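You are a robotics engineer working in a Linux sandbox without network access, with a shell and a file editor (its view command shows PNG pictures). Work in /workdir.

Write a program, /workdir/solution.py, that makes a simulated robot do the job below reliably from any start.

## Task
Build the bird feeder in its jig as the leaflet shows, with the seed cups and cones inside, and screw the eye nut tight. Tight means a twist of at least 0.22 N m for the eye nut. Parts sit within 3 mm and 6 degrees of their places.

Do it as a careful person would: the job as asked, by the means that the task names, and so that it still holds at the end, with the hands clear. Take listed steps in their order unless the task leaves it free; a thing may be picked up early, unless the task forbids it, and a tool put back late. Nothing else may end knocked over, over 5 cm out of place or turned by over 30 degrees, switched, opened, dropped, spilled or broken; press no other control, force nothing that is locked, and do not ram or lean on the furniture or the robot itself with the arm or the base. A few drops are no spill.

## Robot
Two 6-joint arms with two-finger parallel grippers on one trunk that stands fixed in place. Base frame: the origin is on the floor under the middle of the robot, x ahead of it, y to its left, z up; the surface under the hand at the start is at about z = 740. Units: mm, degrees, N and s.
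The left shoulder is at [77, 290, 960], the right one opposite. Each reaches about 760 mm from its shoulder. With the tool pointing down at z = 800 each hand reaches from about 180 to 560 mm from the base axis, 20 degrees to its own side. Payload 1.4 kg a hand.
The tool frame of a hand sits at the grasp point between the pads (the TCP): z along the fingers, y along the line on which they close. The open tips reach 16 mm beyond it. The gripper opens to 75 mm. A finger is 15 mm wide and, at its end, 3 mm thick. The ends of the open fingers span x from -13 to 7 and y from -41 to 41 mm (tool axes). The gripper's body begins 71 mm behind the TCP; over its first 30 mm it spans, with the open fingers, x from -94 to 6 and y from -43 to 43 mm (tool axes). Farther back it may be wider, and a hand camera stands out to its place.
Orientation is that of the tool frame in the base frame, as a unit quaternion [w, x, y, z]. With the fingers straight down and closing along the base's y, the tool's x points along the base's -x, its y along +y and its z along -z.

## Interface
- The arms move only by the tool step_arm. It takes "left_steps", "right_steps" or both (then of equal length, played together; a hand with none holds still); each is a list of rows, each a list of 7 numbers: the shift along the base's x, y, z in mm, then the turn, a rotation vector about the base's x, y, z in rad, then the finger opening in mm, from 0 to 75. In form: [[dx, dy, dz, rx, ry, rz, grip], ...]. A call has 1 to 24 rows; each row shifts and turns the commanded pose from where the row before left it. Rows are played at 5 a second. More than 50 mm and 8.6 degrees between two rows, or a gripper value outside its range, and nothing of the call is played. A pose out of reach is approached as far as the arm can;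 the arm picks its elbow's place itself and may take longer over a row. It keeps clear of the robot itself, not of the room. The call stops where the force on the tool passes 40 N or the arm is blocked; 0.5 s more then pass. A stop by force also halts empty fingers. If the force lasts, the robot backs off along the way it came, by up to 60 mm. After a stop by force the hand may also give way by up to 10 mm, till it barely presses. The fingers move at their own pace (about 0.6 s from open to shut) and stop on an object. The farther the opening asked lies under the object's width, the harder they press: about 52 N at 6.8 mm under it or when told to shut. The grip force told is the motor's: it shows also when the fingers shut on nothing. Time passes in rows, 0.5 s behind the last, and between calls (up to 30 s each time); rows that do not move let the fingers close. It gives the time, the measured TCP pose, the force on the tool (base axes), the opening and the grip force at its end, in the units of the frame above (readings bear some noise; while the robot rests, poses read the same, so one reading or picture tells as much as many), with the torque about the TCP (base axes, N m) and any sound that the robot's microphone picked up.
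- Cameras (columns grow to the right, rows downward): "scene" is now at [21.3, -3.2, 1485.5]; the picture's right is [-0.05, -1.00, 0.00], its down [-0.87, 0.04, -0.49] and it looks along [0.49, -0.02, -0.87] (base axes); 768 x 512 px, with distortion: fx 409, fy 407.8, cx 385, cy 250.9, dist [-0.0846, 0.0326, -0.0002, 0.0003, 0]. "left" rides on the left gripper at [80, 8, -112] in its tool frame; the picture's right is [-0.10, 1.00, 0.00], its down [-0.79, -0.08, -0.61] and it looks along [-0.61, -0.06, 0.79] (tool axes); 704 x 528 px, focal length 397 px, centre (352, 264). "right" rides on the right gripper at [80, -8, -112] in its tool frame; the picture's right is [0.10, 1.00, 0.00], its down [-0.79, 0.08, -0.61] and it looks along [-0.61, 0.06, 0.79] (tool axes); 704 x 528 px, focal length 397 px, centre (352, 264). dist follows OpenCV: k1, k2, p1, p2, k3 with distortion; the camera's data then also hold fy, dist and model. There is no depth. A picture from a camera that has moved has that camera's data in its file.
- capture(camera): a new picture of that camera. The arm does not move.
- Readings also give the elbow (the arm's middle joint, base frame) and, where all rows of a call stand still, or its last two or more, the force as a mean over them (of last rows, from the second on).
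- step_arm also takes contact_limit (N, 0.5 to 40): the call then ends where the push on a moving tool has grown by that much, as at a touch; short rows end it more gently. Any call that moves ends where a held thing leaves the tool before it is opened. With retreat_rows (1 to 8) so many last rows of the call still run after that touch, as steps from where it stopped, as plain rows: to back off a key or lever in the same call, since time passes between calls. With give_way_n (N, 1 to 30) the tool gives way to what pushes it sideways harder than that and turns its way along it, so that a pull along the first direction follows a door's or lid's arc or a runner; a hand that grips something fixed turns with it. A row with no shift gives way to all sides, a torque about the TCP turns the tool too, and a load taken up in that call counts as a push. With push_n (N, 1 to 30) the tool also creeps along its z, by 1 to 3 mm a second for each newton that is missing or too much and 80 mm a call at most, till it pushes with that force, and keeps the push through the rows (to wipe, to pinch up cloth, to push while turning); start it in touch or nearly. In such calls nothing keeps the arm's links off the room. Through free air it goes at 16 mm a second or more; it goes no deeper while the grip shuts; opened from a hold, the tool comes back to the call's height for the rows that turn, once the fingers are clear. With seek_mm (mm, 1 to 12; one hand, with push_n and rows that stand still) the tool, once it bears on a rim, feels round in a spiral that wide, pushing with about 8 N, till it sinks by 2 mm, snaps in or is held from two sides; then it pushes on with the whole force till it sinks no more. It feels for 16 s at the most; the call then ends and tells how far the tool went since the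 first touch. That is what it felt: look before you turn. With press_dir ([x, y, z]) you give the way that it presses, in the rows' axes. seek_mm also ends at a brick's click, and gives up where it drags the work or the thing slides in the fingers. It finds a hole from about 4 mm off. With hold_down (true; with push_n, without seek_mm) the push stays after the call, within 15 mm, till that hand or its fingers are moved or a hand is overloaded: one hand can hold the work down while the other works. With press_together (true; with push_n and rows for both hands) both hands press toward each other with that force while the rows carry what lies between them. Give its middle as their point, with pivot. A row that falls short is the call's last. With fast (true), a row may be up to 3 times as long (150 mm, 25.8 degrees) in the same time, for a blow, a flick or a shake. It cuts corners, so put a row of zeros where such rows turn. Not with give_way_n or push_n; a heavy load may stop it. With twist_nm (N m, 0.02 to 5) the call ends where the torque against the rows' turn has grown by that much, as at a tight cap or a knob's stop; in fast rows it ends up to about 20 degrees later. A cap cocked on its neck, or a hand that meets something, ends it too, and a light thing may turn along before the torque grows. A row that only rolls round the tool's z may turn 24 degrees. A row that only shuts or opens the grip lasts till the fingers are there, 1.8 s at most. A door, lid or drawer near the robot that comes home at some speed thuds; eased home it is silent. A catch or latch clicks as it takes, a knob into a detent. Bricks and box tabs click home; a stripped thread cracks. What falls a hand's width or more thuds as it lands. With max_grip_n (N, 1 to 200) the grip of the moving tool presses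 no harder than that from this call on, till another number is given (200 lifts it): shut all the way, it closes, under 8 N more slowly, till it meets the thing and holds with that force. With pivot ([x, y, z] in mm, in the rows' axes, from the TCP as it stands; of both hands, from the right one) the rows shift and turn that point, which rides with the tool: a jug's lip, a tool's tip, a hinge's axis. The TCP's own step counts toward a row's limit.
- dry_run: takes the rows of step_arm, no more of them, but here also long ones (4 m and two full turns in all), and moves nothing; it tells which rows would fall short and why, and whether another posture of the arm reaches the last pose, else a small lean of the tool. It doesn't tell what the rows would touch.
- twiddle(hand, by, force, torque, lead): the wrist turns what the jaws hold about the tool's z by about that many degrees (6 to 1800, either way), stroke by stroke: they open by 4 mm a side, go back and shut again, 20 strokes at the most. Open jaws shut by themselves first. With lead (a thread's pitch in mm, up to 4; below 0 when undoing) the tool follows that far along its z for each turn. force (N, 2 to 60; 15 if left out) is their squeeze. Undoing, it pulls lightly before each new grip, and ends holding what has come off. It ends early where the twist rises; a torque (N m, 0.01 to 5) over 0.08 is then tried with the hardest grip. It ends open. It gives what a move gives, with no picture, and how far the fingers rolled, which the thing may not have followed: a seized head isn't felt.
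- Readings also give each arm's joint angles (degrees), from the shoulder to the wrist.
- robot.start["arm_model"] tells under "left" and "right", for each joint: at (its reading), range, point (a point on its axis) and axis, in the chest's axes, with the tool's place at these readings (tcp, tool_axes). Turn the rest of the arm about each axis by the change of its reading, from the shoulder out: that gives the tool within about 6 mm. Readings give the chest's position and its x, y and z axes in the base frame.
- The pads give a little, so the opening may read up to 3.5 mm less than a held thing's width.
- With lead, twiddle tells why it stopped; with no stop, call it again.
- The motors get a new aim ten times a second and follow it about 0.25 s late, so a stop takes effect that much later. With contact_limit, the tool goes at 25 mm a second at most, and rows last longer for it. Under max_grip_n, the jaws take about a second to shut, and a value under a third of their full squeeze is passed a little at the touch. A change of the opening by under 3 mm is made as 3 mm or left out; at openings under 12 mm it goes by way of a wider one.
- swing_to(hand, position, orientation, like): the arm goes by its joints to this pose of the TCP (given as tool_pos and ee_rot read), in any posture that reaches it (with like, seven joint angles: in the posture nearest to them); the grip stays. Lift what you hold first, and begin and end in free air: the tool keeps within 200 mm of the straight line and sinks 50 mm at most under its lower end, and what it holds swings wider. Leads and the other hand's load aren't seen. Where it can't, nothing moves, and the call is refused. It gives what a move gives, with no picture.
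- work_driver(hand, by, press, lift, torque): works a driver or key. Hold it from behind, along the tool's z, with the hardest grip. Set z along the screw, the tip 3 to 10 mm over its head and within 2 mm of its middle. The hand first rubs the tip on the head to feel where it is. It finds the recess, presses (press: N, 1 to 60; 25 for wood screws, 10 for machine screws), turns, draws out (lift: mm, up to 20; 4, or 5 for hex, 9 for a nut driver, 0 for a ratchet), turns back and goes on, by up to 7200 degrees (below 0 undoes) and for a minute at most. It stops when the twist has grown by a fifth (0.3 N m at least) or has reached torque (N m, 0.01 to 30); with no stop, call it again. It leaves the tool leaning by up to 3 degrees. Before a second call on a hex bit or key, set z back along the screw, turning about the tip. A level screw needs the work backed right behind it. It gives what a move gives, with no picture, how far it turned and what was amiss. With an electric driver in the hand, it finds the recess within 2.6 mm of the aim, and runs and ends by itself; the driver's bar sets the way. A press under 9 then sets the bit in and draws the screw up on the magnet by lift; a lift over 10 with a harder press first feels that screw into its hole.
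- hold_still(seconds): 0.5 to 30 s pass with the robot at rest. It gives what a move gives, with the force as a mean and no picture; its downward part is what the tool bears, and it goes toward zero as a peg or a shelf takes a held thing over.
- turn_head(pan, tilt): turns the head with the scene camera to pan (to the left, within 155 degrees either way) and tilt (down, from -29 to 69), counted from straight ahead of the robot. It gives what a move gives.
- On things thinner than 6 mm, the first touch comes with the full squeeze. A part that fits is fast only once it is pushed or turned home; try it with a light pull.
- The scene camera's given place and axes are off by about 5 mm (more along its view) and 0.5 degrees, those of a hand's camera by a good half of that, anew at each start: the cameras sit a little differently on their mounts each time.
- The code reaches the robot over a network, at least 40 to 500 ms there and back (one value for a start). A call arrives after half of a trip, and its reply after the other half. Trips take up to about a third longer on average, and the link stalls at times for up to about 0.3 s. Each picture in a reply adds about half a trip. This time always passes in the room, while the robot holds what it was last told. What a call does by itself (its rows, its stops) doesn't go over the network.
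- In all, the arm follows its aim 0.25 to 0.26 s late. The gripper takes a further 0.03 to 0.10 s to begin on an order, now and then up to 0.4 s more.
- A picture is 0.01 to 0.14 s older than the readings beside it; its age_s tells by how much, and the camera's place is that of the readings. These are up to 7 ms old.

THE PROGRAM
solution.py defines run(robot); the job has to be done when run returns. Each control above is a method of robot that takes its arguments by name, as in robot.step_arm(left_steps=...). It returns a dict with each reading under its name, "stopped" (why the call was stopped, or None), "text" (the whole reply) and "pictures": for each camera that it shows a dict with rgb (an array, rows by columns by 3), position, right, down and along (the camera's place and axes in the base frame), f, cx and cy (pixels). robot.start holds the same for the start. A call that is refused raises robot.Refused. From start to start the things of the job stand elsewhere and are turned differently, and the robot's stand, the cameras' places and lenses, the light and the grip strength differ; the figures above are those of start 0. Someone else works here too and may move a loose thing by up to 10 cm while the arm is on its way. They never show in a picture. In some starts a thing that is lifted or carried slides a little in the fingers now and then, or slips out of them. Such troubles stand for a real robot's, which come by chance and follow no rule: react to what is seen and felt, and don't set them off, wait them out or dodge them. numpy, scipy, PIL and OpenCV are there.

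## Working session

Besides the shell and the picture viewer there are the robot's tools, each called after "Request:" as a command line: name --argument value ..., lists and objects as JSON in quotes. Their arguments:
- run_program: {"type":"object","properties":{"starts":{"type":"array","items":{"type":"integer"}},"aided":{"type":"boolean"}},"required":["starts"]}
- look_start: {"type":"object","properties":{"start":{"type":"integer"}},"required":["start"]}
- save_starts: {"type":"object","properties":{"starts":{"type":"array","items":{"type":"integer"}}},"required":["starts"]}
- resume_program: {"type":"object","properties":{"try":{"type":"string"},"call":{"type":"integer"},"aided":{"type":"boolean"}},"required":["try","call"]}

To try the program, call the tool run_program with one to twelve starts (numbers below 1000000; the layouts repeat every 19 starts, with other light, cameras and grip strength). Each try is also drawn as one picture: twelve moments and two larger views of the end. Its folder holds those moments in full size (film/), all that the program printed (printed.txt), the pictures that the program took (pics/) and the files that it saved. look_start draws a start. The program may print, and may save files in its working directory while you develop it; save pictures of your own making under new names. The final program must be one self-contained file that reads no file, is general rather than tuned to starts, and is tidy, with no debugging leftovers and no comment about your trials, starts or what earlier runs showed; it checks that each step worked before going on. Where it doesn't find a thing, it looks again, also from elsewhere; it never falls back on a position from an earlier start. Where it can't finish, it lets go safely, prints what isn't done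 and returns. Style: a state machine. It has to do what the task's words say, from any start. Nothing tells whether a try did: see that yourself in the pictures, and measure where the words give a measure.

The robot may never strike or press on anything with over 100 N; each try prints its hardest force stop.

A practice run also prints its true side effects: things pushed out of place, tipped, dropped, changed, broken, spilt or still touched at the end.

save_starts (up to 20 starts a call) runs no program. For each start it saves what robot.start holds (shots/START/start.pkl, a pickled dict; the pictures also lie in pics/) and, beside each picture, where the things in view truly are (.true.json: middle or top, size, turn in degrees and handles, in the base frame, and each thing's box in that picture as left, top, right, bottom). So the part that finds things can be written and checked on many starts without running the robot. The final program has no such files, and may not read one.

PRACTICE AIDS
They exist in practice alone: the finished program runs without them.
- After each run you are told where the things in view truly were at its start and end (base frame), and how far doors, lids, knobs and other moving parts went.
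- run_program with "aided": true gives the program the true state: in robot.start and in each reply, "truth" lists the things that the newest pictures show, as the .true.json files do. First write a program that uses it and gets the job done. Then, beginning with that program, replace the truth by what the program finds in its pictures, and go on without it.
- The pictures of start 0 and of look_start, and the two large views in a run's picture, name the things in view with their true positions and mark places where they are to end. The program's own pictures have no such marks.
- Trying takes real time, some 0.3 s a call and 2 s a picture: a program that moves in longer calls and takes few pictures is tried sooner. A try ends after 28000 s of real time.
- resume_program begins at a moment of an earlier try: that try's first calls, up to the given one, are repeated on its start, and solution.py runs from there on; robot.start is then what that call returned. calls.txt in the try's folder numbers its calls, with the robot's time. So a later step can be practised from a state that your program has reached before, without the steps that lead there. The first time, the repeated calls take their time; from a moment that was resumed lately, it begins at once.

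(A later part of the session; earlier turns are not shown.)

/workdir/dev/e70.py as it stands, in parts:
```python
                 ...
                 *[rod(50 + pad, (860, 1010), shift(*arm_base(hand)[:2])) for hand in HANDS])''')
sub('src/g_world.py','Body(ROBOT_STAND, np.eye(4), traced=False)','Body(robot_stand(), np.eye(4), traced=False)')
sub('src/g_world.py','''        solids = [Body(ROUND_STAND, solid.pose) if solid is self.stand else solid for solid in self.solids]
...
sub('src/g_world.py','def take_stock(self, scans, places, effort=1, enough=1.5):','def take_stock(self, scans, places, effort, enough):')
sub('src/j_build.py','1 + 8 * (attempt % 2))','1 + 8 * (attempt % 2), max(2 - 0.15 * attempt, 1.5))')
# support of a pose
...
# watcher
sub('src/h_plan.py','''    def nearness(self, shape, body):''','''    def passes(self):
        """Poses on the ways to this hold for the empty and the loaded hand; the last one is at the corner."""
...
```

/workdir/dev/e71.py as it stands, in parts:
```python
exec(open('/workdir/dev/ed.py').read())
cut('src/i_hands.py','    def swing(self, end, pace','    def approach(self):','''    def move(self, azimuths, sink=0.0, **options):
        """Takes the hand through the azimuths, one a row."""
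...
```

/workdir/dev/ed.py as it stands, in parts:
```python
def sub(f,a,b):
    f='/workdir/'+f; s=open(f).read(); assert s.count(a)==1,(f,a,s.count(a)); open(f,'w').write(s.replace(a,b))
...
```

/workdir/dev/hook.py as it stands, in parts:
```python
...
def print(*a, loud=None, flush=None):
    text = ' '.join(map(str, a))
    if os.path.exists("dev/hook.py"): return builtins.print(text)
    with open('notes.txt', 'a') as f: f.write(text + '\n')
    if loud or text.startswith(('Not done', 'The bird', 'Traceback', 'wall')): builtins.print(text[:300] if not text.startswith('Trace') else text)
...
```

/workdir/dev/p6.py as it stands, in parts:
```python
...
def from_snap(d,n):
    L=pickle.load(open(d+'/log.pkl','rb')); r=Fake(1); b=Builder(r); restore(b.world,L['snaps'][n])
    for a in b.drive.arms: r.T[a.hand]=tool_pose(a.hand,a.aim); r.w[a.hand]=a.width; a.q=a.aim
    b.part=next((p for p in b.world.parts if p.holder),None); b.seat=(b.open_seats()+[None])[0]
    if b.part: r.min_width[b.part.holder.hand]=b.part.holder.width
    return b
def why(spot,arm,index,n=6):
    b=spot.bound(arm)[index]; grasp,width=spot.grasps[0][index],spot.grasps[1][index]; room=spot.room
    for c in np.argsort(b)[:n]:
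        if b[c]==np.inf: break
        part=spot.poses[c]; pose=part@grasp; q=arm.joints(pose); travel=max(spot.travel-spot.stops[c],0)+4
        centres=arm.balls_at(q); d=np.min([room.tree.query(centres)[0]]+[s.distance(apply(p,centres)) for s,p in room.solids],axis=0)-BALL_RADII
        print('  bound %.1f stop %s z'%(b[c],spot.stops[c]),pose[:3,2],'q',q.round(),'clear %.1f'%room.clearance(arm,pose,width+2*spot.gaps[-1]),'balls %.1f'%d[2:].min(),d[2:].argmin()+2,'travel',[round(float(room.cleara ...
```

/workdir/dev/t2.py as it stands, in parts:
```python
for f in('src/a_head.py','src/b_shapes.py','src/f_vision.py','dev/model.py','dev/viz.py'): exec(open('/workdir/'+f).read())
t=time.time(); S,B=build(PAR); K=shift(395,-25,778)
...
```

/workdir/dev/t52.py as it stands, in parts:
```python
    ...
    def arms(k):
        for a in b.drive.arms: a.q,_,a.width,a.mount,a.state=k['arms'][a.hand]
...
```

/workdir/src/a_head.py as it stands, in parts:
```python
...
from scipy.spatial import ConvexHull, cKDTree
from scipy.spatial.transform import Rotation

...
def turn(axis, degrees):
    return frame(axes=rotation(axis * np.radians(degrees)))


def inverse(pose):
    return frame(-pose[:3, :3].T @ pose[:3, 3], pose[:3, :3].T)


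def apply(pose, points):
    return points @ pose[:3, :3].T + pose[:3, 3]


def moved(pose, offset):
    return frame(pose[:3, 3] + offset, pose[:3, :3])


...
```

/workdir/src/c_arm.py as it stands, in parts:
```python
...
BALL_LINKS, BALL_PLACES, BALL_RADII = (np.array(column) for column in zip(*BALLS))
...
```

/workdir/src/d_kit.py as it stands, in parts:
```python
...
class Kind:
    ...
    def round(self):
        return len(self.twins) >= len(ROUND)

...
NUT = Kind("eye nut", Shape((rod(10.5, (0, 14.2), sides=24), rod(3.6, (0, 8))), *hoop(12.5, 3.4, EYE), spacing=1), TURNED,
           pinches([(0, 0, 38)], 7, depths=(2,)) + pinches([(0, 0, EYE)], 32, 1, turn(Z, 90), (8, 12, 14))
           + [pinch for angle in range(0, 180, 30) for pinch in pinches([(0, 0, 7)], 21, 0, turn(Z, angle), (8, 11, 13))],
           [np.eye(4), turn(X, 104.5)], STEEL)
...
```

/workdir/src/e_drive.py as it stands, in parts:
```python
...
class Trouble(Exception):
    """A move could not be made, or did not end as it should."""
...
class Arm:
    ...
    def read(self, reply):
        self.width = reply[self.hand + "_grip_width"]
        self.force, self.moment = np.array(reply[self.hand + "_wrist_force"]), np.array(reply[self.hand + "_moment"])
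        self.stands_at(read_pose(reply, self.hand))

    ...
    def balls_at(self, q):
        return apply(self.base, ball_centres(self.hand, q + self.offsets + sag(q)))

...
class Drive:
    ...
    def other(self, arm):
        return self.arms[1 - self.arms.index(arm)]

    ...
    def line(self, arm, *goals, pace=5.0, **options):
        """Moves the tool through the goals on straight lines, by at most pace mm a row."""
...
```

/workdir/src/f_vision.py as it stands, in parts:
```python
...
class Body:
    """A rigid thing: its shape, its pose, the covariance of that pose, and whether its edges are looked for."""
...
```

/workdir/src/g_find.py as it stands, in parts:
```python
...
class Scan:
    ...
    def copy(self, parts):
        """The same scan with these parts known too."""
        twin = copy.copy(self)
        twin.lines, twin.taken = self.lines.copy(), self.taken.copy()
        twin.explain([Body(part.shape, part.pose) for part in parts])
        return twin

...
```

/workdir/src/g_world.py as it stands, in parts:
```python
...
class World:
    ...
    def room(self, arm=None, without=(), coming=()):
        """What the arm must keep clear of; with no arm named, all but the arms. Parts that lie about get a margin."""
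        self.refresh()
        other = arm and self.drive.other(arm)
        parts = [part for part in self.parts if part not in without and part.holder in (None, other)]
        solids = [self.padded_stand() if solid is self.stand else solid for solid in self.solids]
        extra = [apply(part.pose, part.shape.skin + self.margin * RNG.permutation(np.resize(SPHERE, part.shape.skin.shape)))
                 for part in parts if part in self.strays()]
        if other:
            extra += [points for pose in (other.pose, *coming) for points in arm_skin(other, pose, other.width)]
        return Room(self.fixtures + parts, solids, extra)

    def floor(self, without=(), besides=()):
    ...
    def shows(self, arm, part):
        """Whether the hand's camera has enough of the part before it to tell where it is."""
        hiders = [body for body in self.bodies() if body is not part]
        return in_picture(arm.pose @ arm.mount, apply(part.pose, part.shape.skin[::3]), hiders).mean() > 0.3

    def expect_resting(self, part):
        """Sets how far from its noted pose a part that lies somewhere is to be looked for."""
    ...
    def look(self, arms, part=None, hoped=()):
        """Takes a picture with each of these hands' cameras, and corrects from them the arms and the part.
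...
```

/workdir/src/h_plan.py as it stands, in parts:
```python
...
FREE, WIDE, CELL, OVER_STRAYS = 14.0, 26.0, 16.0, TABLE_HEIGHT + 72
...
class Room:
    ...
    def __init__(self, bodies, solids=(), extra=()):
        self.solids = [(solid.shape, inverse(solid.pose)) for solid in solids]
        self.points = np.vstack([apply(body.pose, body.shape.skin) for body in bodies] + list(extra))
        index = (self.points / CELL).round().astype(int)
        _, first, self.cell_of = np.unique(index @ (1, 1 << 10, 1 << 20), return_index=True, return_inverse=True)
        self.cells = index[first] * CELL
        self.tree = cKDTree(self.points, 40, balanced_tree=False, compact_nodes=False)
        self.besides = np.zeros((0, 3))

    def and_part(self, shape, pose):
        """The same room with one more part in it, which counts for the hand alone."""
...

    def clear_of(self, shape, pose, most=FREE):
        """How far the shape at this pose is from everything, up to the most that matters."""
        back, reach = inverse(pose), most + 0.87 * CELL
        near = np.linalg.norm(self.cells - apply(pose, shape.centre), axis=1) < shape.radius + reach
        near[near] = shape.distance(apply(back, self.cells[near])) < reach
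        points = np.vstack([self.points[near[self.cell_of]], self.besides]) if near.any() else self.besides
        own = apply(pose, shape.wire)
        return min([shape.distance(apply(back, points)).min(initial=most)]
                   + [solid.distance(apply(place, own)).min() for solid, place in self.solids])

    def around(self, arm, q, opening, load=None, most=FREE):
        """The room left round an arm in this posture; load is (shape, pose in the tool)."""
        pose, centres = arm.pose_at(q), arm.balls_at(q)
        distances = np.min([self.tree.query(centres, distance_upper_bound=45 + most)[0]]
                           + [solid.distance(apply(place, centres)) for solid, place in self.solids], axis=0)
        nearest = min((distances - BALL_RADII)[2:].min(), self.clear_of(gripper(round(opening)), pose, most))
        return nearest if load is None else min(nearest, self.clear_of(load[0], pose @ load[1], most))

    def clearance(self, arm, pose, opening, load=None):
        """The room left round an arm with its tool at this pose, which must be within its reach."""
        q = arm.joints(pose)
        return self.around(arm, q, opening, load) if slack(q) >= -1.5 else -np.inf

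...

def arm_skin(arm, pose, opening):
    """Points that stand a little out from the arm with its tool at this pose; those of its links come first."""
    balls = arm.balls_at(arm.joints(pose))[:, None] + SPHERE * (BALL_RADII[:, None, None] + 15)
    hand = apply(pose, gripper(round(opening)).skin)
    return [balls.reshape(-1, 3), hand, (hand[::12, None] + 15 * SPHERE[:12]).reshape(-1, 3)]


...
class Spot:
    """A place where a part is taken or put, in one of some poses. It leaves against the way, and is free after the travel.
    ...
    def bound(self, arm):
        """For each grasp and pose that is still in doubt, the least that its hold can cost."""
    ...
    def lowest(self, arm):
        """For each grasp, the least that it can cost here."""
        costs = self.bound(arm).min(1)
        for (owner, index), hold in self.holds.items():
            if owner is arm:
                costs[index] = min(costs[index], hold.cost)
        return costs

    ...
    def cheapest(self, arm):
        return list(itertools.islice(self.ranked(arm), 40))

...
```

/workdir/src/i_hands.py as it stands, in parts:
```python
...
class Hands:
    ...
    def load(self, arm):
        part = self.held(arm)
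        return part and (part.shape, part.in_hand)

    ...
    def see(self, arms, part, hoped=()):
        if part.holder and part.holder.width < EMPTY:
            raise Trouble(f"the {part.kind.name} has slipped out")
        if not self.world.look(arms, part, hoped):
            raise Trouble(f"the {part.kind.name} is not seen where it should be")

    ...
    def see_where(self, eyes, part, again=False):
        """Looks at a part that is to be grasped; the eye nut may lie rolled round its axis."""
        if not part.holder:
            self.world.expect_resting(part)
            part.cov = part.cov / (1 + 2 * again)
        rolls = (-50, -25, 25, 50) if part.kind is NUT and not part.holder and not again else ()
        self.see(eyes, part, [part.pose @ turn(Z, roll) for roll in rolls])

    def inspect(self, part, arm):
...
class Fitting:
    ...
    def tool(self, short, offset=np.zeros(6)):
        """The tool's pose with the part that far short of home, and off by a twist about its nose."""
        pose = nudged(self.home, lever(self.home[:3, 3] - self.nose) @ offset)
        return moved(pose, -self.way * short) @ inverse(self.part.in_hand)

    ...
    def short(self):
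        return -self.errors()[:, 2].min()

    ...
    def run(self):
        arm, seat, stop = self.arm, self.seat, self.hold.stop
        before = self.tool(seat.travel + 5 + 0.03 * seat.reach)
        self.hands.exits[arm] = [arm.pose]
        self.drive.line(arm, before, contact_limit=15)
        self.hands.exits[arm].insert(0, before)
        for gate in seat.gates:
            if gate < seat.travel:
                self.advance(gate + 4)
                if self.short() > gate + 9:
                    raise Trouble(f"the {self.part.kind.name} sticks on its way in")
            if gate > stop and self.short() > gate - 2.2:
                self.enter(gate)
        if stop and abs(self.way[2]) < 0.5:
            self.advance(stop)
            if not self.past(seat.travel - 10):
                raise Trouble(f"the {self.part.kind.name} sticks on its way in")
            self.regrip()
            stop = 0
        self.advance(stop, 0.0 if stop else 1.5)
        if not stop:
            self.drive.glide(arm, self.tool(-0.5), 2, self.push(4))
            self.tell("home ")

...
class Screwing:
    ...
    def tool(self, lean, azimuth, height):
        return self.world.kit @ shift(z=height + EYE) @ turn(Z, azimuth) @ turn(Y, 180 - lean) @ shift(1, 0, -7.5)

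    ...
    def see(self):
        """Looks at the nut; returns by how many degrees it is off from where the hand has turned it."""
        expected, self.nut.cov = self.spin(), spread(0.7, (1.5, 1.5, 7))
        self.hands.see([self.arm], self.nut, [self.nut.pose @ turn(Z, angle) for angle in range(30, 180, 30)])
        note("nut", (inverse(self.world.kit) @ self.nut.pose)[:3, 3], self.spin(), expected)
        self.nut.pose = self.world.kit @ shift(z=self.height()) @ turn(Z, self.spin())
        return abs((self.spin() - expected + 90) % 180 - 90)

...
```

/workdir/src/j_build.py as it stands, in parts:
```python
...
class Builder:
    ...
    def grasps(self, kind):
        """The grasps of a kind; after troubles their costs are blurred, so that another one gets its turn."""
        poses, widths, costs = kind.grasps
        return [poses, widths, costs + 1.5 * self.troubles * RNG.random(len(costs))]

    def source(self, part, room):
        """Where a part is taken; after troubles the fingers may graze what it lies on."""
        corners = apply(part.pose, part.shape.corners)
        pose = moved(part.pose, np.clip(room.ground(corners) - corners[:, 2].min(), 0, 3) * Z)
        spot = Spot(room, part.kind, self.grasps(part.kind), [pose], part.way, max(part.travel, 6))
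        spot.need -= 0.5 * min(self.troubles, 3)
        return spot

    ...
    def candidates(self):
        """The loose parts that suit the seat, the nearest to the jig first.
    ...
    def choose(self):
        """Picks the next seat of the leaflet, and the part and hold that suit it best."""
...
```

```bash
cd /workdir; cat src/g_find.py; cat dev/x11.py
```

```text
# ---------------------------------------------------------------- finding loose parts

@dataclass(eq=False)
class Part(Body):
    """A part of the kit.

    It is free after the travel against the way; it has a seat once it is in, and a holder while it is carried.
    """
    kind: Kind = None
    travel: float = 0.0
    way: tuple = (0, 0, -1)
    seat: Seat = None
    holder: Arm = None
    in_hand: np.ndarray = None
    gripped: np.ndarray = None
    width: float = 0.0

    def grip(self, arm, in_hand):
        self.holder, self.width, self.traced, self.in_hand, self.gripped = arm, arm.width, False, in_hand, in_hand

    def turn_round(self, flip):
        self.pose = self.pose @ flip
        if self.holder:
            self.in_hand, self.gripped = self.in_hand @ flip, self.gripped @ flip

    def expect_in_hand(self, tool):
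        """Sets where the part is to be expected in the tool; it can slide along the pads and pivot on them, and little else."""
        strayed = twist_between(np.eye(4), self.in_hand @ inverse(self.gripped))
        self.pose = tool @ nudged(np.eye(4), strayed * (1, 0.5, 1, 0.5, 1, 0.5)) @ self.gripped
        rows = lever(self.pose[:3, 3] - tool[:3, 3]) @ np.kron(np.eye(2), tool[:3, :3])
        self.cov = rows @ spread((1.4, 0.45, 1.4), (0.9, 2, 0.9)) @ rows.T


def likeness(features, tones):
    return np.max([np.exp(-0.5 * (((features - np.float32(mean)) / np.float32(size)) ** 2).sum(-1)) for mean, size in tones], axis=0)


def tone_features(view):
    logs = np.log(cv2.GaussianBlur(np.float32(view.rgb), (0, 0), 0.8) + 8)
    light = logs.mean(2)
    busy = cv2.GaussianBlur(abs(light - cv2.GaussianBlur(light, (0, 0), 2)), (0, 0), 2)
    return np.dstack([logs[..., 0] - logs[..., 1], logs[..., 1] - logs[..., 2], busy])


class Scan:
    """What a located picture shows besides the bodies that are known."""

    def __init__(self, view, tint):
        self.view, self.bodies = view, []
        features = tone_features(view) - tint
        plain = 0.7 * likeness(features, BACKGROUND) + 0.16
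        self.suits = {tones: np.int8(60 * np.log((likeness(features, tones) + 0.1) / plain)) for tones in TONES}
        angles = 2 * np.pi * np.arange(View.BINS) / View.BINS
        lines = np.einsum("khw,kc->hwc", view.edge_map(0.5), np.float32([np.cos(angles), np.sin(angles)]).T)
        self.lines = np.int8((lines / 3.6).round().clip(-127, 127))
        self.depth = np.full(view.size[::-1], 9999, np.int16)
        self.taken = np.zeros(view.size[::-1], bool)
        view.drop_blurred_maps()

    def copy(self, parts):
        """The same scan with these parts known too."""
        twin = copy.copy(self)
        twin.lines, twin.taken = self.lines.copy(), self.taken.copy()
        twin.explain([Body(part.shape, part.pose) for part in parts])
        return twin

    def explain(self, bodies):
        """Takes these bodies' edges and colours out of what is to be searched."""
        view, eye = self.view, self.view.pose[:3, 3]
        self.bodies = self.bodies + bodies
        columns, rows = np.meshgrid(*[np.arange(1.5, size, 4) for size in view.size])
        rays, depth = view.rays(np.c_[columns.ravel(), rows.ravel()]), np.full(columns.size, 9999.0)
        for body in bodies:
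            if body.shape is not MAT:
                near, axes = rays_near(eye, rays, apply(body.pose, body.shape.centre), body.shape.radius), body.pose[:3, :3]
                depth[near] = np.minimum(depth[near], body.shape.cast((eye - body.pose[:3, 3]) @ axes, rays[near] @ axes))
        depth = cv2.resize(np.int16(depth).reshape(columns.shape), view.size, interpolation=cv2.INTER_NEAREST)
        self.depth = np.minimum(self.depth, depth)
        self.taken |= cv2.dilate(np.uint8(depth < 9999), np.ones((5, 5))) > 0
        known = np.zeros(view.size[::-1], np.uint8)
        column, row = Trace(view, self.bodies, [body for body in bodies if body.traced], 1).pixels.round().astype(int).T
        known[row, column] = 1
        self.lines[cv2.dilate(known, np.ones((5, 5))) > 0] = 0

    def sharpness(self, points):
        """In how many pixels a square millimetre shows at each of the points."""
        pixels, depth = self.view.project(points), np.linalg.norm(points - self.view.pose[:3, 3], axis=1)
        column, row = pixels.astype(int).clip(0, self.view.size - 1).T
        return self.view.inside(pixels, 15) * (depth < self.depth[row, column] + 4) * (self.view.focal[0] / depth) ** 2

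    def read(self, points, blur, kind=None):
        """The blurred edge directions (doubled), or how well the colour suits a kind, at these points.

        The points are n x 3 x m, in the camera's frame. Also returns whether each can be seen, and its place in the picture.
        """
        view = self.view
        flat = points[:, :2] / np.maximum(points[:, 2:], 1)
        column, row = ((flat[:, k] * float(view.focal[k]) + float(view.middle[k]) + 0.5).clip(0, view.size[k] - 1).astype(np.int32)
                       for k in (0, 1))
        seen = ((column > 1) & (column < view.size[0] - 2) & (row > 1) & (row < view.size[1] - 2)
                & (np.sqrt((points ** 2).sum(1)) < self.depth[row, column] + 4))
        top, left = (max(each.min(initial=500) - 3 * blur, 0) for each in (row, column))
        window = np.s_[top:row.max(initial=top) + 3 * blur, left:column.max(initial=left) + 3 * blur]
        if kind:
            layer = np.minimum(self.suits[kind.tones][window] / np.float32(120), ~self.taken[window])
        else:
            layer = self.lines[window] * np.float32(blur ** 0.7 / 100)
        return cv2.GaussianBlur(layer, (0, 0), blur)[row - top, column - left], seen, flat

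    def score(self, kind, poses, blur):
        """How strongly the picture speaks for a part of this kind at each of the poses; blur is in mm."""
        if len(poses) > 1000:
            return np.concatenate([self.score(kind, some, blur) for some in np.array_split(poses, 2)])
        place, direction, first, second, smooth, inner = kind.template
        local = (inverse(self.view.pose) @ poses).astype(np.float32)
        axes, origin = local[:, :3, :3], local[:, :3, 3:]
        scale = self.view.focal[0] / max(self.view.pose[2, 3] - TABLE_HEIGHT, 150) / 1.15
        blur = max(round(blur * scale), 1)
        values, seen, _ = self.read(axes @ inner.T.astype(np.float32) + origin, blur, kind)
        scores = (values * seen).mean(1)
        rows = np.flatnonzero(seen.any(1))
        axes, origin = axes[rows], origin[rows]
        eye = -(origin.transpose(0, 2, 1) @ axes)[:, 0]
        facing = [(eye @ normal.T - (place * normal).sum(1)) / np.linalg.norm(eye, axis=1, keepdims=True) for normal in (first, second)]
        shown = np.where(smooth, abs(facing[0] + facing[1]) < 0.55, np.where(facing[0] * facing[1] < 0, 1, 0.4 * (facing[0] > 0)))
        values, seen, flat = self.read(axes @ place.T + origin, blur)
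        heading = axes @ direction.T
        dx, dy = (heading[:, k] - flat[:, k] * heading[:, 2] for k in (0, 1))
        length = np.sqrt(dx * dx + dy * dy) + 1e-6
        agreement = (values[..., 0] * (dx * dx - dy * dy) + values[..., 1] * 2 * dx * dy) / length * np.where(smooth, 1, -1)
        scores[rows] += 1.5 * (shown * seen * (agreement - 0.12 * length)).sum(1) / (shown * length).sum(1)
        return scores * min(scale, 1.0) ** 0.5


class Floor:
    """The heights of the table and of what is known to lie on it."""

    def __init__(self, kit, bodies):
        self.corner = kit[:2, 3] - (320, 800)
        cells = self.corner + 4 * np.stack(np.meshgrid(range(200), range(400), indexing="ij"), -1)
        on_mat = MAT.distance(apply(inverse(kit), np.c_[cells.reshape(-1, 2), np.full(80000, kit[2, 3] + MAT_TOP - 1)])) < 0
        self.heights = np.where(on_mat, MAT_TOP, TABLE_TOP).reshape(200, 400) + kit[2, 3]
        for body in bodies:
            points = apply(body.pose, body.shape.skin)
            np.maximum.at(self.heights, self.cells(points), points[:, 2])

    def cells(self, points):
        return tuple(((points[..., k] - self.corner[k]) / 4).round().astype(int).clip(0, size - 1) for k, size in enumerate((200, 400)))

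    def settle(self, kind, rest, places, headings):
        """The poses in which a part comes to rest on what lies under it."""
        poses = np.tile(np.eye(4), (len(places), 1, 1))
        poses[:, :3, :3] = Rotation.from_rotvec(np.outer(headings, Z)).as_matrix()
        poses[:, :2, 3] = places[:, :2]
        lying = rest @ shift(*-kind.shape.centre)
        skin = apply(lying, kind.shape.skin)
        under = skin[skin[:, 2] < skin[:, 2].min() + 3]
        under = under[np.linspace(0, len(under) - 1, 40).astype(int)]
        heights = self.heights[self.cells(under @ poses[:, :3, :3].transpose(0, 2, 1) + poses[:, None, :3, 3])] - under[:, 2]
        slopes = np.linspace(-0.2, 0.2, 17) if kind.long else np.zeros(1)
        lifts = (heights[:, None] - slopes[:, None] * under[:, 0]).max(2) + 4 * abs(slopes)
        poses[:, 2, 3] = lifts.min(1) - 4 * abs(slopes[lifts.argmin(1)])
        poses[:, :3, :3] = poses[:, :3, :3] @ Rotation.from_rotvec(np.outer(-slopes[lifts.argmin(1)], Y)).as_matrix()
        return poses @ lying

    def lay_flat(self, part):
        """Sets a part that seems to lie on level ground exactly on it; returns whether it does."""
        kind, middle = part.kind, apply(part.pose, part.shape.centre)
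        heights = self.heights[self.cells(apply(part.pose, part.shape.skin))]
        up = max((part.pose[:3, :3] @ (rest @ twin)[2, :3] for rest in kind.rests for twin in kind.twins), key=lambda up: up[2])
        pose = nudged(part.pose, lever(part.pose[:3, 3] - middle) @ np.r_[0, 0, 0, np.cross(up, Z)])
        above = apply(pose, part.shape.corners)[:, 2].min() - heights.min()
        flat = np.percentile(heights, 90) < heights.min() + 1 and abs(above) < 6 and up[2] > (0.99 if kind.long else 0.96)
        if flat:
            part.pose = moved(pose, -above * Z)
        return flat

    def free_places(self, kind, rests, kit):
        """Poses in which a part can be laid on the mat well away from all else, each with a cost."""
        level = self.heights - kit[2, 3] - MAT_TOP
        to_things, to_edge = (4 * cv2.distanceTransform(np.uint8(free), cv2.DIST_L2, 5) for free in (level < 1, level > -1))
        grid = apply(kit, np.array(list(itertools.product(range(-175, 140, 15), range(-390, 400, 15), [0]))))
        found = []
        for rank, rest in enumerate(rests):
            lying = rest @ shift(*-kind.shape.centre)
            skin = apply(lying, kind.shape.skin)
            rim = skin[ConvexHull(skin[:, :2]).vertices]
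            rim = np.vstack([rim[::len(rim) // 12 + 1] * share for share in (1, 0.75, 0.5, 0.25)])
            for heading in (0,) if kind.round and not rank else range(0, 360, 30):
                cells = self.cells(grid[:, None] + apply(turn(Z, heading), rim))
                spare = np.minimum(to_things[cells].min(1), 8 * to_edge[cells].min(1))
                costs = np.where(spare > 18, 8 * np.exp(-spare / 30) + 3 * (rank > 0), np.inf)
                while costs.min() < np.inf:
                    x, y, _ = grid[costs.argmin()]
                    found.append((costs.min(), shift(x, y, kit[2, 3] + MAT_TOP - skin[:, 2].min()) @ turn(Z, heading) @ lying))
                    costs[np.linalg.norm(grid[:, :2] - (x, y), axis=1) < (40 if kind.round and not rank else 150)] = np.inf
        return found


def resting_doubt(kind, pose):
    """The covariance of a part's pose when it was found lying there."""
    long = kind.long
    axis = np.outer(pose[:3, 0], pose[:3, 0]) * long
    cov = np.diag(np.r_[3, 3, 1.5 + 2 * long, np.radians([2, 2, 10 - 7 * long])] ** 2)
    cov[3:, 3:] += axis * np.radians(9) ** 2
    return cov


def guesses(scans, floor, kind, rest, places, effort):
    """The likeliest poses for a part that lies in this way with its middle near one of the places, each with its score.

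    The greater the effort, the more places are tried whose colour does not suit.
    """
    middles = np.c_[places[:, :2], floor.heights[floor.cells(places)] + np.ptp(apply(rest, kind.shape.skin)[:, 2]) / 2]
    appeal = np.zeros(len(places))
    for scan in scans:
        values, seen, _ = scan.read(apply(inverse(scan.view.pose), middles).T[None], 3, kind)
        appeal += (seen * values)[0]
    turns = 8 if kind.long else 1 if kind.round and rest[2, 2] == 1 else 4
    spots = middles[np.argsort(-appeal - 0.25 * RNG.gumbel(size=len(appeal)))[:4000 // turns if kind.long else 2000 * effort // turns]]
    spots = np.repeat(spots, turns, 0)
    headings = RNG.uniform(0, 2 * np.pi, len(spots))
    for blur in (5, 4, 3, 2, 1.5, 1.5):
        poses = floor.settle(kind, rest, spots, headings)
        scores = sum(scan.score(kind, poses, blur) for scan in scans)
        order, best = np.argsort(-scores), []
        while len(order) and len(best) < 18 + 2 * effort:
            near = np.linalg.norm(spots[order, :2] - spots[order[0], :2], axis=1) < 0.6 * kind.shape.radius + 8
            best += list(np.resize(order[near][:4], 4))
            order = order[~near]
        draws = RNG.standard_normal((25 * len(best), 4)) * (np.arange(25 * len(best))[:, None] % 25 > 0)
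        spots, headings = np.repeat(spots[best], 25, 0), np.repeat(headings[best], 25)
        spots[:, :2] += blur * (0.7 * draws[:, :2] + 0.03 * kind.shape.radius * draws[:, 3:] * np.c_[np.cos(headings), np.sin(headings)])
        headings += draws[:, 2] * blur / kind.shape.radius * RNG.choice((1, 1, 5), len(spots))
    return [(scores[k], poses[k]) for k in best[::4]]


def fitted(scans, kind, pose):
    """A guess brought onto the pictures' edges: how strongly they speak for it, and the part."""
    part = Part(kind.shape, pose, resting_doubt(kind, pose), False, kind)
    for widths in ((2.5, 1.8, 1.3), (1.3, 1, 1)):
        traces = [Trace(scan.view, [*scan.bodies, part], [part], 2) for scan in scans]
        cov = adjust(traces, [part], widths, priors={part: pose})[part]
    part.cov = cov + spread(1, 1.5)
    shares, counts = np.array([trace.support() for trace in traces]).T
    scores = [scan.score(kind, part.pose[None], 1.2)[0] for scan in scans]
    score = sum(scores) + 2 * (shares - 0.35) @ counts / max(counts.max(), 1)
    return min(score, score * np.interp(shares @ counts / max(counts.sum(), 1), (0.25, 0.52), (0.1, 1))), part


def speckle(view, pose):
    """How much the colour of a small patch at this pose varies in both directions, as that of seeds does but not a shadow's."""
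    grid = np.stack(np.meshgrid(*[np.arange(-8, 8.1, 0.5)] * 2, [0]), -1)[:, :, 0]
    logs = np.log(view.sample(np.float32(view.rgb), view.project(apply(pose, grid))) + 8)
    tone = cv2.GaussianBlur(logs[..., 2] - logs[..., 0], (0, 0), 1.4)
    bends = np.array([np.gradient(slope) for slope in np.gradient(tone)]).T[3:-3, 3:-3]
    return 1000 * np.median(abs(np.linalg.eigvalsh(bends)).min(-1))


def edge_fits(scans, kind, poses):
    """The poses near these in which a part's exact edges fit best, the best first."""
    options = []
    for pose in poses:
        body, middle = Body(kind.shape, pose, resting_doubt(kind, pose)), apply(pose, kind.shape.centre)
        traces, carry = [Trace(scan.view, [*scan.bodies, body], [body], 2) for scan in scans], lever(middle - pose[:3, 3])
        twist = search(traces, [body], middle, carry @ body.cov @ carry.T + spread((4, 4, 1), 0), 400)
        body.pose = nudged(pose, lever(pose[:3, 3] - middle) @ twist)
        adjust(traces, [body], (2, 1.4, 1, 1))
        shares, counts = np.array([trace.support() for trace in traces]).T
        options.append((shares @ counts / max(counts.sum(), 1), body.pose))
    return [pose for _, pose in sorted(options, key=lambda option: -option[0])]


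def odd_roll(part):
    """How unusually a long part lies, from 0 (flat on a face) to 1 (upside down)."""
    up = np.abs(part.pose[2, 1:3])
    return 1.0 if part.pose[2, 2] < -0.7 and part.kind is not SLAT else up.min()


def refound(scans, lost):
    """The score and the part that the pictures show best near where one was last known to be."""
    body = Body(lost.shape, lost.pose)
    traces = [Trace(scan.view, [*scan.bodies, body], [body], 2) for scan in scans]
    score, part = fitted(scans, lost.kind, nudged(lost.pose, search(traces, [body], lost.pose[:3, 3], spread(5, 5))))
    part.travel, part.way = lost.travel, lost.way
    return score, part


def best_guess(scans, floor, kind, places, effort, lost):
    """The score and the part of this kind that the pictures show best, near the places or near one that was lost."""
    found = sorted((guess for rest in kind.rests for guess in guesses(scans, floor, kind, rest, places, effort)),
                   key=lambda guess: -guess[0])
    poses = [pose for _, pose in found[:6 if kind.long else None]]
    fits = sorted((fitted(scans, kind, pose) for pose in poses), key=lambda fit: -fit[0])
    centres = np.array([apply(part.pose, kind.shape.centre) for _, part in fits])
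    if kind is NUT:
        apart = [centre for k, centre in enumerate(centres) if (np.linalg.norm(centres[:k] - centre, axis=1) > 12).all()]
        groups = [floor.settle(kind, rest, np.tile(centre, (15, 1)), np.radians(range(0, 360, 24)))
                  for centre in apart[:4] for rest in kind.rests]
    elif kind.long:
        heading = np.arctan2(*fits[0][1].pose[1::-1, 0])
        middle = shift(*kind.shape.centre)
        groups = [floor.settle(kind, rest, centres[[0, 0]], np.full(2, heading)) for rest in kind.rests]
        groups += [[fits[0][1].pose @ middle @ turn(X, side + roll) @ inverse(middle) for roll in (-20, -7, 7, 20)]
                   for side in range(0, 360, 90)]
    else:
        groups = [poses]
    fits += [fitted(scans, kind, pose) for group in groups for pose in edge_fits(scans, kind, group)[:3]]
    score, part = max(fits, key=lambda fit: fit[0] * (1 - 0.3 * kind.long * odd_roll(fit[1])))
    score, part = max([(score, part)] + [refound(scans, each) for each in lost if each.kind is kind], key=lambda fit: fit[0])
    for scan in scans:
        scan.view.drop_blurred_maps()
    return score, part
def main(robot):
    b = Builder(robot)
    wrap('reach_nut', snap); wrap('run_down', snap); wrap('tighten', snap); wrap('survey', snap)
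    b.run(b.wake)
```

```bash
cd /workdir; cat > /tmp/e1.py <<'EOF'
exec(open('/workdir/dev/ed.py').read())
# 5
sub('src/i_hands.py','''        arm, seat, stop = self.arm, self.seat, self.hold.stop
        before = self.tool(seat.travel + 5 + 0.03 * seat.reach)
        self.hands.exits[arm] = [arm.pose]
        self.drive.line(arm, before, contact_limit=15)
        self.hands.exits[arm].insert(0, before)
        for gate in seat.gates:''','''        """Puts the part in; whatever happens, the way back leads straight out of the seat."""
        arm, outside = self.arm, self.seat.travel + 5 + 0.03 * self.seat.reach
        self.hands.exits[arm] = [arm.pose]
        self.drive.line(arm, self.tool(outside), contact_limit=15)
        try:
            self.lead_in()
        finally:
            self.hands.exits[arm][:0] = [self.tool(short) for short in np.linspace(min(self.short() + 4, outside), outside, 2)]

    def lead_in(self):
        arm, seat, stop = self.arm, self.seat, self.hold.stop
        for gate in seat.gates:''')
# 6
sub('src/i_hands.py','''        """Looks at a part that is to be grasped; the eye nut may lie rolled round its axis."""
        if not part.holder:
            self.world.expect_resting(part)
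            part.cov = part.cov / (1 + 2 * again)
        rolls = (-50, -25, 25, 50) if part.kind is NUT and not part.holder and not again else ()
        self.see(eyes, part, [part.pose @ turn(Z, roll) for roll in rolls])
''','''        """Looks at a part that is to be grasped; one that lies may be hidden, and the eye nut may be rolled round its axis."""
        if part.holder:
            return self.see(eyes, part)
        self.world.expect_resting(part)
        part.cov = part.cov / (1 + 2 * again)
        rolls = (-50, -25, 25, 50) if part.kind is NUT and not again else ()
        if not self.world.look(eyes, part, [part.pose @ turn(Z, roll) for roll in rolls]) and self.world.shows(eyes[0], part):
            raise Trouble(f"the {part.kind.name} is not seen where it should lie")
''')
# 7
sub('src/g_world.py','''            extra += [points for pose in (other.pose, *coming) for points in arm_skin(other, pose, other.width)]
''','''            extra += [points for pose in (other.pose, *coming) for points in arm_skin(other, pose, other.width)]
            solids.append(Body(Links(other.balls_at(other.q)), np.eye(4)))
''')
sub('src/h_plan.py','''def arm_skin(arm, pose, opening):''','''@dataclass(eq=False)
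class Links:
    """An arm's links as a solid, with a margin."""
    centres: np.ndarray

    def distance(self, points):
        return (cdist(points, self.centres) - BALL_RADII).min(1) - 10


def arm_skin(arm, pose, opening):''')
sub('src/a_head.py','''from scipy.spatial.transform''','''from scipy.spatial.distance import cdist
from scipy.spatial.transform''')
# 2
sub('src/h_plan.py','''        self.besides = np.zeros((0, 3))

''','''        self.besides, self.sunk = np.zeros((0, 3)), 0.0

    def lifting(self, shape, pose):
        """The same room for a load that starts at this pose, which may lie within the margins of the solids."""
        room = copy.copy(self)
        room.sunk = -min(0, *[solid.distance(apply(place @ pose, shape.wire)).min() for solid, place in self.solids])
        return room

''')
sub('src/h_plan.py','''    def clear_of(self, shape, pose, most=FREE):''','''    def clear_of(self, shape, pose, most=FREE, sunk=0.0):''')
sub('src/h_plan.py','''[solid.distance(apply(place, own)).min() for solid, place in self.solids])''','''[solid.distance(apply(place, own)).min() + sunk for solid, place in self.solids])''')
sub('src/h_plan.py','''self.clear_of(load[0], pose @ load[1], most))''','''self.clear_of(load[0], pose @ load[1], most, self.sunk))''')
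sub('src/j_build.py','''        spot = Spot(room, part.kind, self.grasps(part.kind), [pose],''','''        spot = Spot(room.lifting(part.shape, pose), part.kind, self.grasps(part.kind), [pose],''')
EOF
python3 /tmp/e1.py; sed -n 95,207p src/e_drive.py
cat > /tmp/t1.py <<'EOF'
exec(open('/workdir/dev/p6.py').read())
b=from_snap('runs/028_start149',654)
t=time.time(); s=b.choose(); print(s.__name__, time.time()-t)
if s.__name__=='make_way': s=s(); print(s.__name__, time.time()-t)
EOF
python3 /tmp/t1.py
```

```text
        return self.pose_at(self.q)

    def joints(self, poses):
        """The readings at which the tool truly has these poses."""
        q = joints_for(self.hand, inverse(self.base) @ poses @ inverse(nudged(np.eye(4), self.state[24:]))) - self.offsets
        return q - sag(q)

    def strain(self, point, force):
        """How far the joints' aims must lie beyond them for this force (N) to act at the point."""
        rows = lever(point - self.pose[:3, 3]) @ jacobian(self.hand, self.q)
        return force @ rows[:3] * 0.18 / np.pi / STIFFNESS

    def camera(self):
        """The camera's pose, its covariance, and how it depends on the filter's state."""
        tool, joints = self.pose, jacobian(self.hand, self.q + self.offsets)
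        camera = tool @ self.mount
        rows = lever(camera[:3, 3] - tool[:3, 3]) @ np.hstack(
            [joints, joints, joints, lever(tool[:3, 3] - self.WORK[:3, 3]), np.kron(np.eye(2), tool[:3, :3])])
        return camera, rows @ self.cov @ rows.T + spread(0.12, 0.03), rows

    def learn(self, pose, cov):
        """Takes in where a picture has shown the camera to be."""
        camera, before, rows = self.camera()
        gain = self.cov @ rows.T @ np.linalg.inv(before)
        self.state += gain @ twist_between(camera, pose)
        self.cov -= gain @ (before - cov) @ gain.T


class Drive:
    """Sends the arms along paths of joint angles, and makes up for what the joints' friction holds back."""

    def __init__(self, robot):
        self.robot, self.time = robot, 0.0
        self.arms = [Arm(hand, robot.start) for hand in HANDS]

    def other(self, arm):
        return self.arms[1 - self.arms.index(arm)]

    def step(self, arm, twists, **options):
        rows = [[*map(float, twist), float(arm.grip)] for twist in twists]
        reply = self.robot.step_arm(**{arm.hand + "_steps": rows}, **options)
        self.time = reply["time_s"] - self.robot.start["time_s"]
        for each in self.arms:
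            each.read(reply)
        return reply

    def play(self, arm, aims, **options):
        """Gives the joints these aims, one a row."""
        aims = [within_limits(arm.hand, q) for q in aims]
        commands = [tool_pose(arm.hand, q) for q in (arm.aim, *aims)]
        twists = []
        for twist in map(twist_between, commands, commands[1:]):
            count = int(max(np.linalg.norm(twist[:3]) / 49, np.degrees(np.linalg.norm(twist[3:])) / 8.5)) + 1
            twists += [twist / count] * count
        arm.forget(slice(12, 18), 0.0, arm.PLAY)
        for first in range(0, len(twists), 24):
            reply = self.step(arm, twists[first:first + 24], **options)
            if reply["stopped"] or "out of reach" in reply["text"]:
                arm.aim, arm.aim_doubt = arm.q, 4.0
                raise Trouble(reply["stopped"] or "a pose was out of reach")
        arm.aim = aims[-1]

    def follow(self, arm, path, **options):
        """Plays a path of postures through free air, leading each joint by its dead band."""
        postures = np.vstack([arm.q, *path, path[-1]])
        leads = [arm.aim - arm.q]
        for change in np.diff(postures, axis=0):
            leads.append(np.where(abs(change) > 0.02, np.sign(change) * DEAD_BAND, leads[-1].clip(-DEAD_BAND, DEAD_BAND)))
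        self.play(arm, (postures + leads)[1:], **options)

    def sweep(self, arm, postures, pace=38.0):
        """Goes through the postures, on straight lines of the joints, with a gentle start and end."""
        corners = np.vstack([arm.q, *postures])
        fine = np.vstack([np.linspace(a, b, 40)[1:] for a, b in zip(corners, corners[1:])])
        tools = [tool_pose(arm.hand, q) for q in np.vstack([arm.q, fine])]
        spent = np.cumsum([max(mm / pace, degrees / 6.5, 1e-6) for mm, degrees in map(gap, tools, tools[1:])])
        times = eased(int(spent[-1]) + 4) * spent[-1]
        self.follow(arm, np.array([np.interp(times, np.r_[0, spent], np.r_[first, column])
                                   for first, column in zip(arm.q, fine.T)]).T)

    def line(self, arm, *goals, pace=5.0, **options):
        """Moves the tool through the goals on straight lines, by at most pace mm a row."""
        poses = []
        for start, goal in zip((arm.pose, *goals), goals):
            twist, (mm, degrees) = twist_between(start, goal), gap(start, goal)
            count = int(max(mm, 2 * degrees) / pace) + 1
            poses += [nudged(start, twist * (k + 1) / count) for k in range(count)]
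        self.follow(arm, arm.joints(np.array(poses)), **options)

    def glide(self, arm, goal, rows=2, strain=0.0, **options):
        """Moves the aims to the goal while they quiver less and less, so that friction holds no joint back."""
        end = arm.joints(goal) + strain
        sizes = np.r_[np.linspace(1.5, 1.2, rows + 2), 1.1, 1.0, 0.9, 0.8, 0.7, 0.5, 0, 0]
        shares = np.minimum(np.arange(1, len(sizes) + 1) / rows, 1)[:, None]
        self.play(arm, arm.aim + shares * (end - arm.aim) + sizes[:, None] * np.resize(QUIVER, (len(sizes), 6)), **options)

    def rub(self, arm, goals, strain):
        """Moves the quivering aims through the goals, one a row."""
        self.play(arm, arm.joints(np.array(goals)) + strain + 1.3 * np.resize(QUIVER, (len(goals), 6)))

    def settle(self, arm, goal, rows=2):
        """Glides to a goal in free air; where the joints then stand tells something of where their aims truly are."""
        self.glide(arm, goal, rows)
        if np.linalg.norm(arm.force) < 8:
            gain = arm.aim_doubt / (arm.aim_doubt + 1)
            arm.aim, arm.aim_doubt = arm.aim + gain * (arm.q - arm.aim), gain + 0.02

    def relax(self, arm):
        self.play(arm, [arm.q] * 2)

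    def set_grip(self, arm, opening, **options):
        arm.grip = float(np.clip(opening, 0, 75))
        self.step(arm, np.zeros((1, 6)), **options)
make_way 8.155203819274902Traceback (most recent call last):
  File "/tmp/t1.py", line 4, in <module>
    if s.__name__=='make_way': s=s(); print(s.__name__, time.time()-t)
                                 ~^^
  File "<string>", line 81, in new
  File "/workdir/src/j_build.py", line 179, in make_way
    raise Trouble(f"no way was found to take the {self.seat.kind.name}")
x.Trouble: no way was found to take the ridge board
```

```bash
cd /workdir; grep -n "654\|Trouble\|== \|survey" runs/028_start149/notes.txt | tail -22 | cut -c1-260
cat > /tmp/t1.py <<'EOF'
exec(open('/workdir/dev/p6.py').read())
b=from_snap('runs/028_start149',654); w=b.world
p=b.candidates()[0]; print(inverse(w.kit)@p.pose, w.kit[:3,3])
room=w.room(None,[p]); src=b.source(p,room); print('sunk',src.room.sunk)
for arm in b.drive.arms:
    lo=src.lowest(arm); print(arm.hand,np.isfinite(lo).sum(), len(src.cheapest(arm)))
    for i in np.argsort(lo)[:2]: 
        s2=b.source(p,room); why(s2,arm,i,2)
EOF
python3 /tmp/t1.py
```

```text
309:   == take roof slat [ 40 202 -18] for 14 call 540 cost 8.3 left g [10.7 -0.   9.5] z [ 0.8 -0.  -0.6] [-0.2 -0.8 -0.6] stop 0.0 sl 20  1s
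326:   == take roof slat [ 40 262 -18] for 15 call 570 cost 16.4 left g [ 44.8   0.  -12.6] z [ 0.5 -0.  -0.9] [-0.2 -0.5 -0.9] stop 6.0 sl 13  2s
341:   == take roof slat [ 40 322 -18] for 16 call 598 cost 11.4 left g [ 37.6   0.  -14.3] z [ 0.  0. -1.] [ 0.3 -0.  -1. ] stop 4.6 sl 30  5s
356:   == take ridge board [ 38 382 -20] for 17 call 627 cost 6.2 left g [ 6.7 -0.  19.8] z [ 0.5  0.  -0.9] [-0.  -0.5 -0.9] stop 0 sl 32  3s
366:Trouble: stopped in row 9 (left hand): the held thing left the tool; the commanded pose is now the measured one.
370:      look r#654 d0.7/0.1
371:   survey [('pacer', 5.2, -19, -394, -25, 1), ('e nut', 3.2, -100, -382, -17, 106), ('board', 3.7, 72, 325, -21, 0)] missing [] 3s
372:Trouble: no way was found to take the ridge board.
377:   survey [('pacer', 5.2, -19, -394, -25, 1), ('e nut', 3.2, -100, -382, -17, 106), ('board', 3.8, 72, 325, -22, 0)] missing [] 3s
378:Trouble: no way was found to take the ridge board.
383:   survey [('pacer', 5.2, -19, -394, -25, 1), ('e nut', 3.2, -100, -382, -17, 106), ('board', 3.8, 72, 325, -22, 0)] missing [] 0s
384:Trouble: no way was found to take the ridge board.
389:   survey [('pacer', 5.2, -19, -394, -25, 1), ('e nut', 3.2, -100, -382, -17, 106), ('board', 3.8, 72, 325, -21, 0)] missing [] 3s
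390:Trouble: no way was found to take the ridge board.
395:   survey [('pacer', 5.2, -19, -394, -25, 1), ('e nut', 3.2, -100, -382, -17, 106), ('board', 3.8, 72, 325, -21, 0)] missing [] 0s
396:Trouble: no way was found to take the ridge board.
401:   survey [('pacer', 5.2, -19, -394, -25, 1), ('e nut', 3.2, -100, -382, -17, 106), ('board', 3.8, 72, 325, -21, 0)] missing [] 4s
402:Trouble: no way was found to take the ridge board.
407:   survey [('pacer', 5.2, -19, -394, -25, 1), ('e nut', 3.2, -100, -382, -17, 106), ('board', 3.8, 72, 325, -21, 0)] missing [] 0s
408:Trouble: no way was found to take the ridge board.
413:   survey [('pacer', 5.2, -19, -394, -25, 1), ('e nut', 3.2, -100, -382, -17, 106), ('board', 3.7, 71, 325, -21, 0)] missing [] 3s
414:Trouble: no way was found to take the ridge board.
[[  0.95   0.3   -0.01  71.84]
 [ -0.3    0.95  -0.   324.91]
 [  0.     0.01   1.   -21.49]
 [  0.     0.     0.     1.  ]] [439.75 -28.53 778.  ]
sunk 6.6475983
left 231 0
  bound 0.8 stop 0 z [ 0.01  0.   -1.  ] q [ -1.  44.  92.  40.  91. -19.] clear 2.0 balls 58.4 12 travel [2.1, 6.9, 11.9] False
  bound 0.8 stop 0 z [ 0.01  0.   -1.  ] q [ -1.  44.  93.  40.  91. -19.] clear 0.7 balls 58.8 12 travel [1.6, 4.9, 9.9] False
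right 0 0
```

```bash
cd /workdir; cat >> /tmp/t1.py <<'EOF'
arm=b.drive.arms[0]; s2=b.source(p,room); i=np.argsort(s2.lowest(arm))[0]; c=s2.bound(arm)[i].argmin()
grasp,width=s2.grasps[0][i],s2.grasps[1][i]; pose=s2.poses[c]@grasp; R=s2.room
for h in (10,16,23,31,40,50,62,76,92,110,130):
    t=moved(pose,h*Z); lp=t@inverse(grasp)
    print(h,'all %.1f'%R.clearance(arm,t,width,(p.shape,inverse(grasp))),'hand %.1f'%R.clearance(arm,t,width),[round(float(s.distance(apply(pl@lp,p.shape.wire)).min()),1) for s,pl in R.solids])
EOF
python3 /tmp/t1.py | tail -11; cat src/b_shapes.py | sed -n 1,100p
```

```text
10 all 0.0 hand 11.9 [18.0, 228.9, 26.0, -6.6]
16 all 0.0 hand 14.0 [24.0, 228.9, 32.0, -6.6]
23 all 0.0 hand 14.0 [31.0, 228.9, 39.0, -6.6]
31 all 0.0 hand 14.0 [39.0, 228.9, 47.0, -6.6]
40 all 0.0 hand 14.0 [48.0, 228.9, 56.0, -6.6]
50 all 0.0 hand 14.0 [58.0, 228.9, 66.0, -6.6]
62 all 7.5 hand 14.0 [70.0, 228.9, 78.0, 0.9]
76 all 14.0 hand 14.0 [84.0, 228.9, 92.0, 14.9]
92 all 14.0 hand 14.0 [100.0, 228.9, 108.0, 28.4]
110 all 14.0 hand 14.0 [118.0, 228.9, 126.0, 28.4]
130 all 14.0 hand 14.0 [138.0, 228.9, 146.0, 28.4]

# ---------------------------------------------------------------- solids

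class Convex:
    """The convex hull of some points, with its face planes and edges."""

    def __init__(self, points):
        hull = ConvexHull(np.asarray(points, float))
        self.corners = hull.points[hull.vertices]
        planes = np.unique(hull.equations.round(6), axis=0)
        self.normals, self.offsets = planes[:, :3], planes[:, 3]
        self.centre = (self.corners.min(0) + self.corners.max(0)) / 2
        self.radius = np.linalg.norm(self.corners - self.centre, axis=1).max()
        self.triangles = hull.points[hull.simplices]
        self.edges = []
        for i, neighbours in enumerate(hull.neighbors):
            for k, j in enumerate(neighbours):
                first, second = hull.equations[i, :3], hull.equations[j, :3]
                if j > i and first @ second < 0.9999:
                    self.edges.append((*np.delete(self.triangles[i], k, 0), first, second))

    def planes_within(self, whole):
        """The face planes; as a cut in another solid, less those where it opens to the outside."""
        planes = np.c_[self.normals, self.offsets]
        if whole is self:
            return planes
        on_face = abs(self.normals @ self.corners.T + self.offsets[:, None]) < 0.01
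        beyond = on_face @ self.corners / on_face.sum(1, keepdims=True) + 0.2 * self.normals
        return planes[(beyond @ whole.normals.T + whole.offsets).max(1) < 0]

    def span(self, origin, rays):
        """Where the rays enter and leave."""
        slope = rays @ self.normals.T + 1e-12
        reach = -(self.normals @ origin + self.offsets) / slope
        return np.where(slope < 0, reach, -np.inf).max(1), np.where(slope > 0, reach, np.inf).min(1)


def box(xs, ys, zs):
    return Convex(list(itertools.product(xs, ys, zs)))


def slab(outline, half):
    """An outline in x and z, with a thickness along y."""
    return Convex([(x, y, z) for x, z in outline for y in (-half, half)])


def lathe(profile, pose=np.eye(4), sides=24):
    """A solid of revolution about z, from (radius, height) pairs."""
    angles = np.arange(sides) * 2 * np.pi / sides
    return Convex(apply(pose, np.array([(r * np.cos(a), r * np.sin(a), z) for r, z in profile for a in angles])))


def rod(radius, zs, pose=np.eye(4), sides=16):
    return lathe([(radius, z) for z in zs], pose, sides)


def hoop(radius, wire, height):
    """The pieces of a ring that stands in the plane of x and z."""
    cuts = [[(np.cos(a) * (radius + wire * np.cos(b)), wire * np.sin(b), height + np.sin(a) * (radius + wire * np.cos(b)))
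             for b in np.arange(14) * np.pi / 7] for a in np.arange(19) * np.pi / 9]
    return [Convex(a + b) for a, b in zip(cuts, cuts[1:])]


def both(half):
    return -half, half


class Shape:
    """A union of convex pieces, each given as (solid, cuts taken out of it...)."""

    def __init__(self, *pieces, spacing=1.5):
        self.pieces = [piece if isinstance(piece, tuple) else (piece,) for piece in pieces]
        self.corners = np.vstack([piece[0].corners for piece in self.pieces])
        self.centre = (self.corners.min(0) + self.corners.max(0)) / 2
        self.radius = np.linalg.norm(self.corners - self.centre, axis=1).max()
        self.spacing = spacing
        self._outline = self._skin = None
        planes = [solid.planes_within(piece[0]) for piece in self.pieces for solid in piece]
        self.faces = max(map(len, planes))
        self.planes = np.float32([np.resize(each, (self.faces, 4)) for each in planes]).transpose(1, 0, 2).reshape(-1, 4)
        self.first_solids = np.cumsum([0] + [len(piece) for piece in self.pieces[:-1]])
        self.is_cut = np.array([[k > 0] for piece in self.pieces for k in range(len(piece))])

    def distance(self, points):
        """How far each point is outside the shape, at the least."""
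        if not len(points):
            return np.zeros(0)
        if len(points) > 3000:
            return np.concatenate([self.distance(some) for some in np.array_split(points, len(points) // 2000 + 1)])
        heights = self.planes[:, :3] @ points.T.astype(np.float32) + self.planes[:, 3:]
        distances = heights.reshape(self.faces, len(self.is_cut), len(points)).max(0)
        if len(self.is_cut) > len(self.pieces):
            distances = np.maximum.reduceat(np.where(self.is_cut, 1e-3 - distances, distances), self.first_solids)
        return distances.min(0)

    def cast(self, origin, rays):
        """How far each unit ray goes before it meets the shape."""
        depth = np.full(len(rays), np.inf)
        for solid, *cuts in self.pieces:
            near = rays_near(origin, rays, solid.centre, solid.radius)
```

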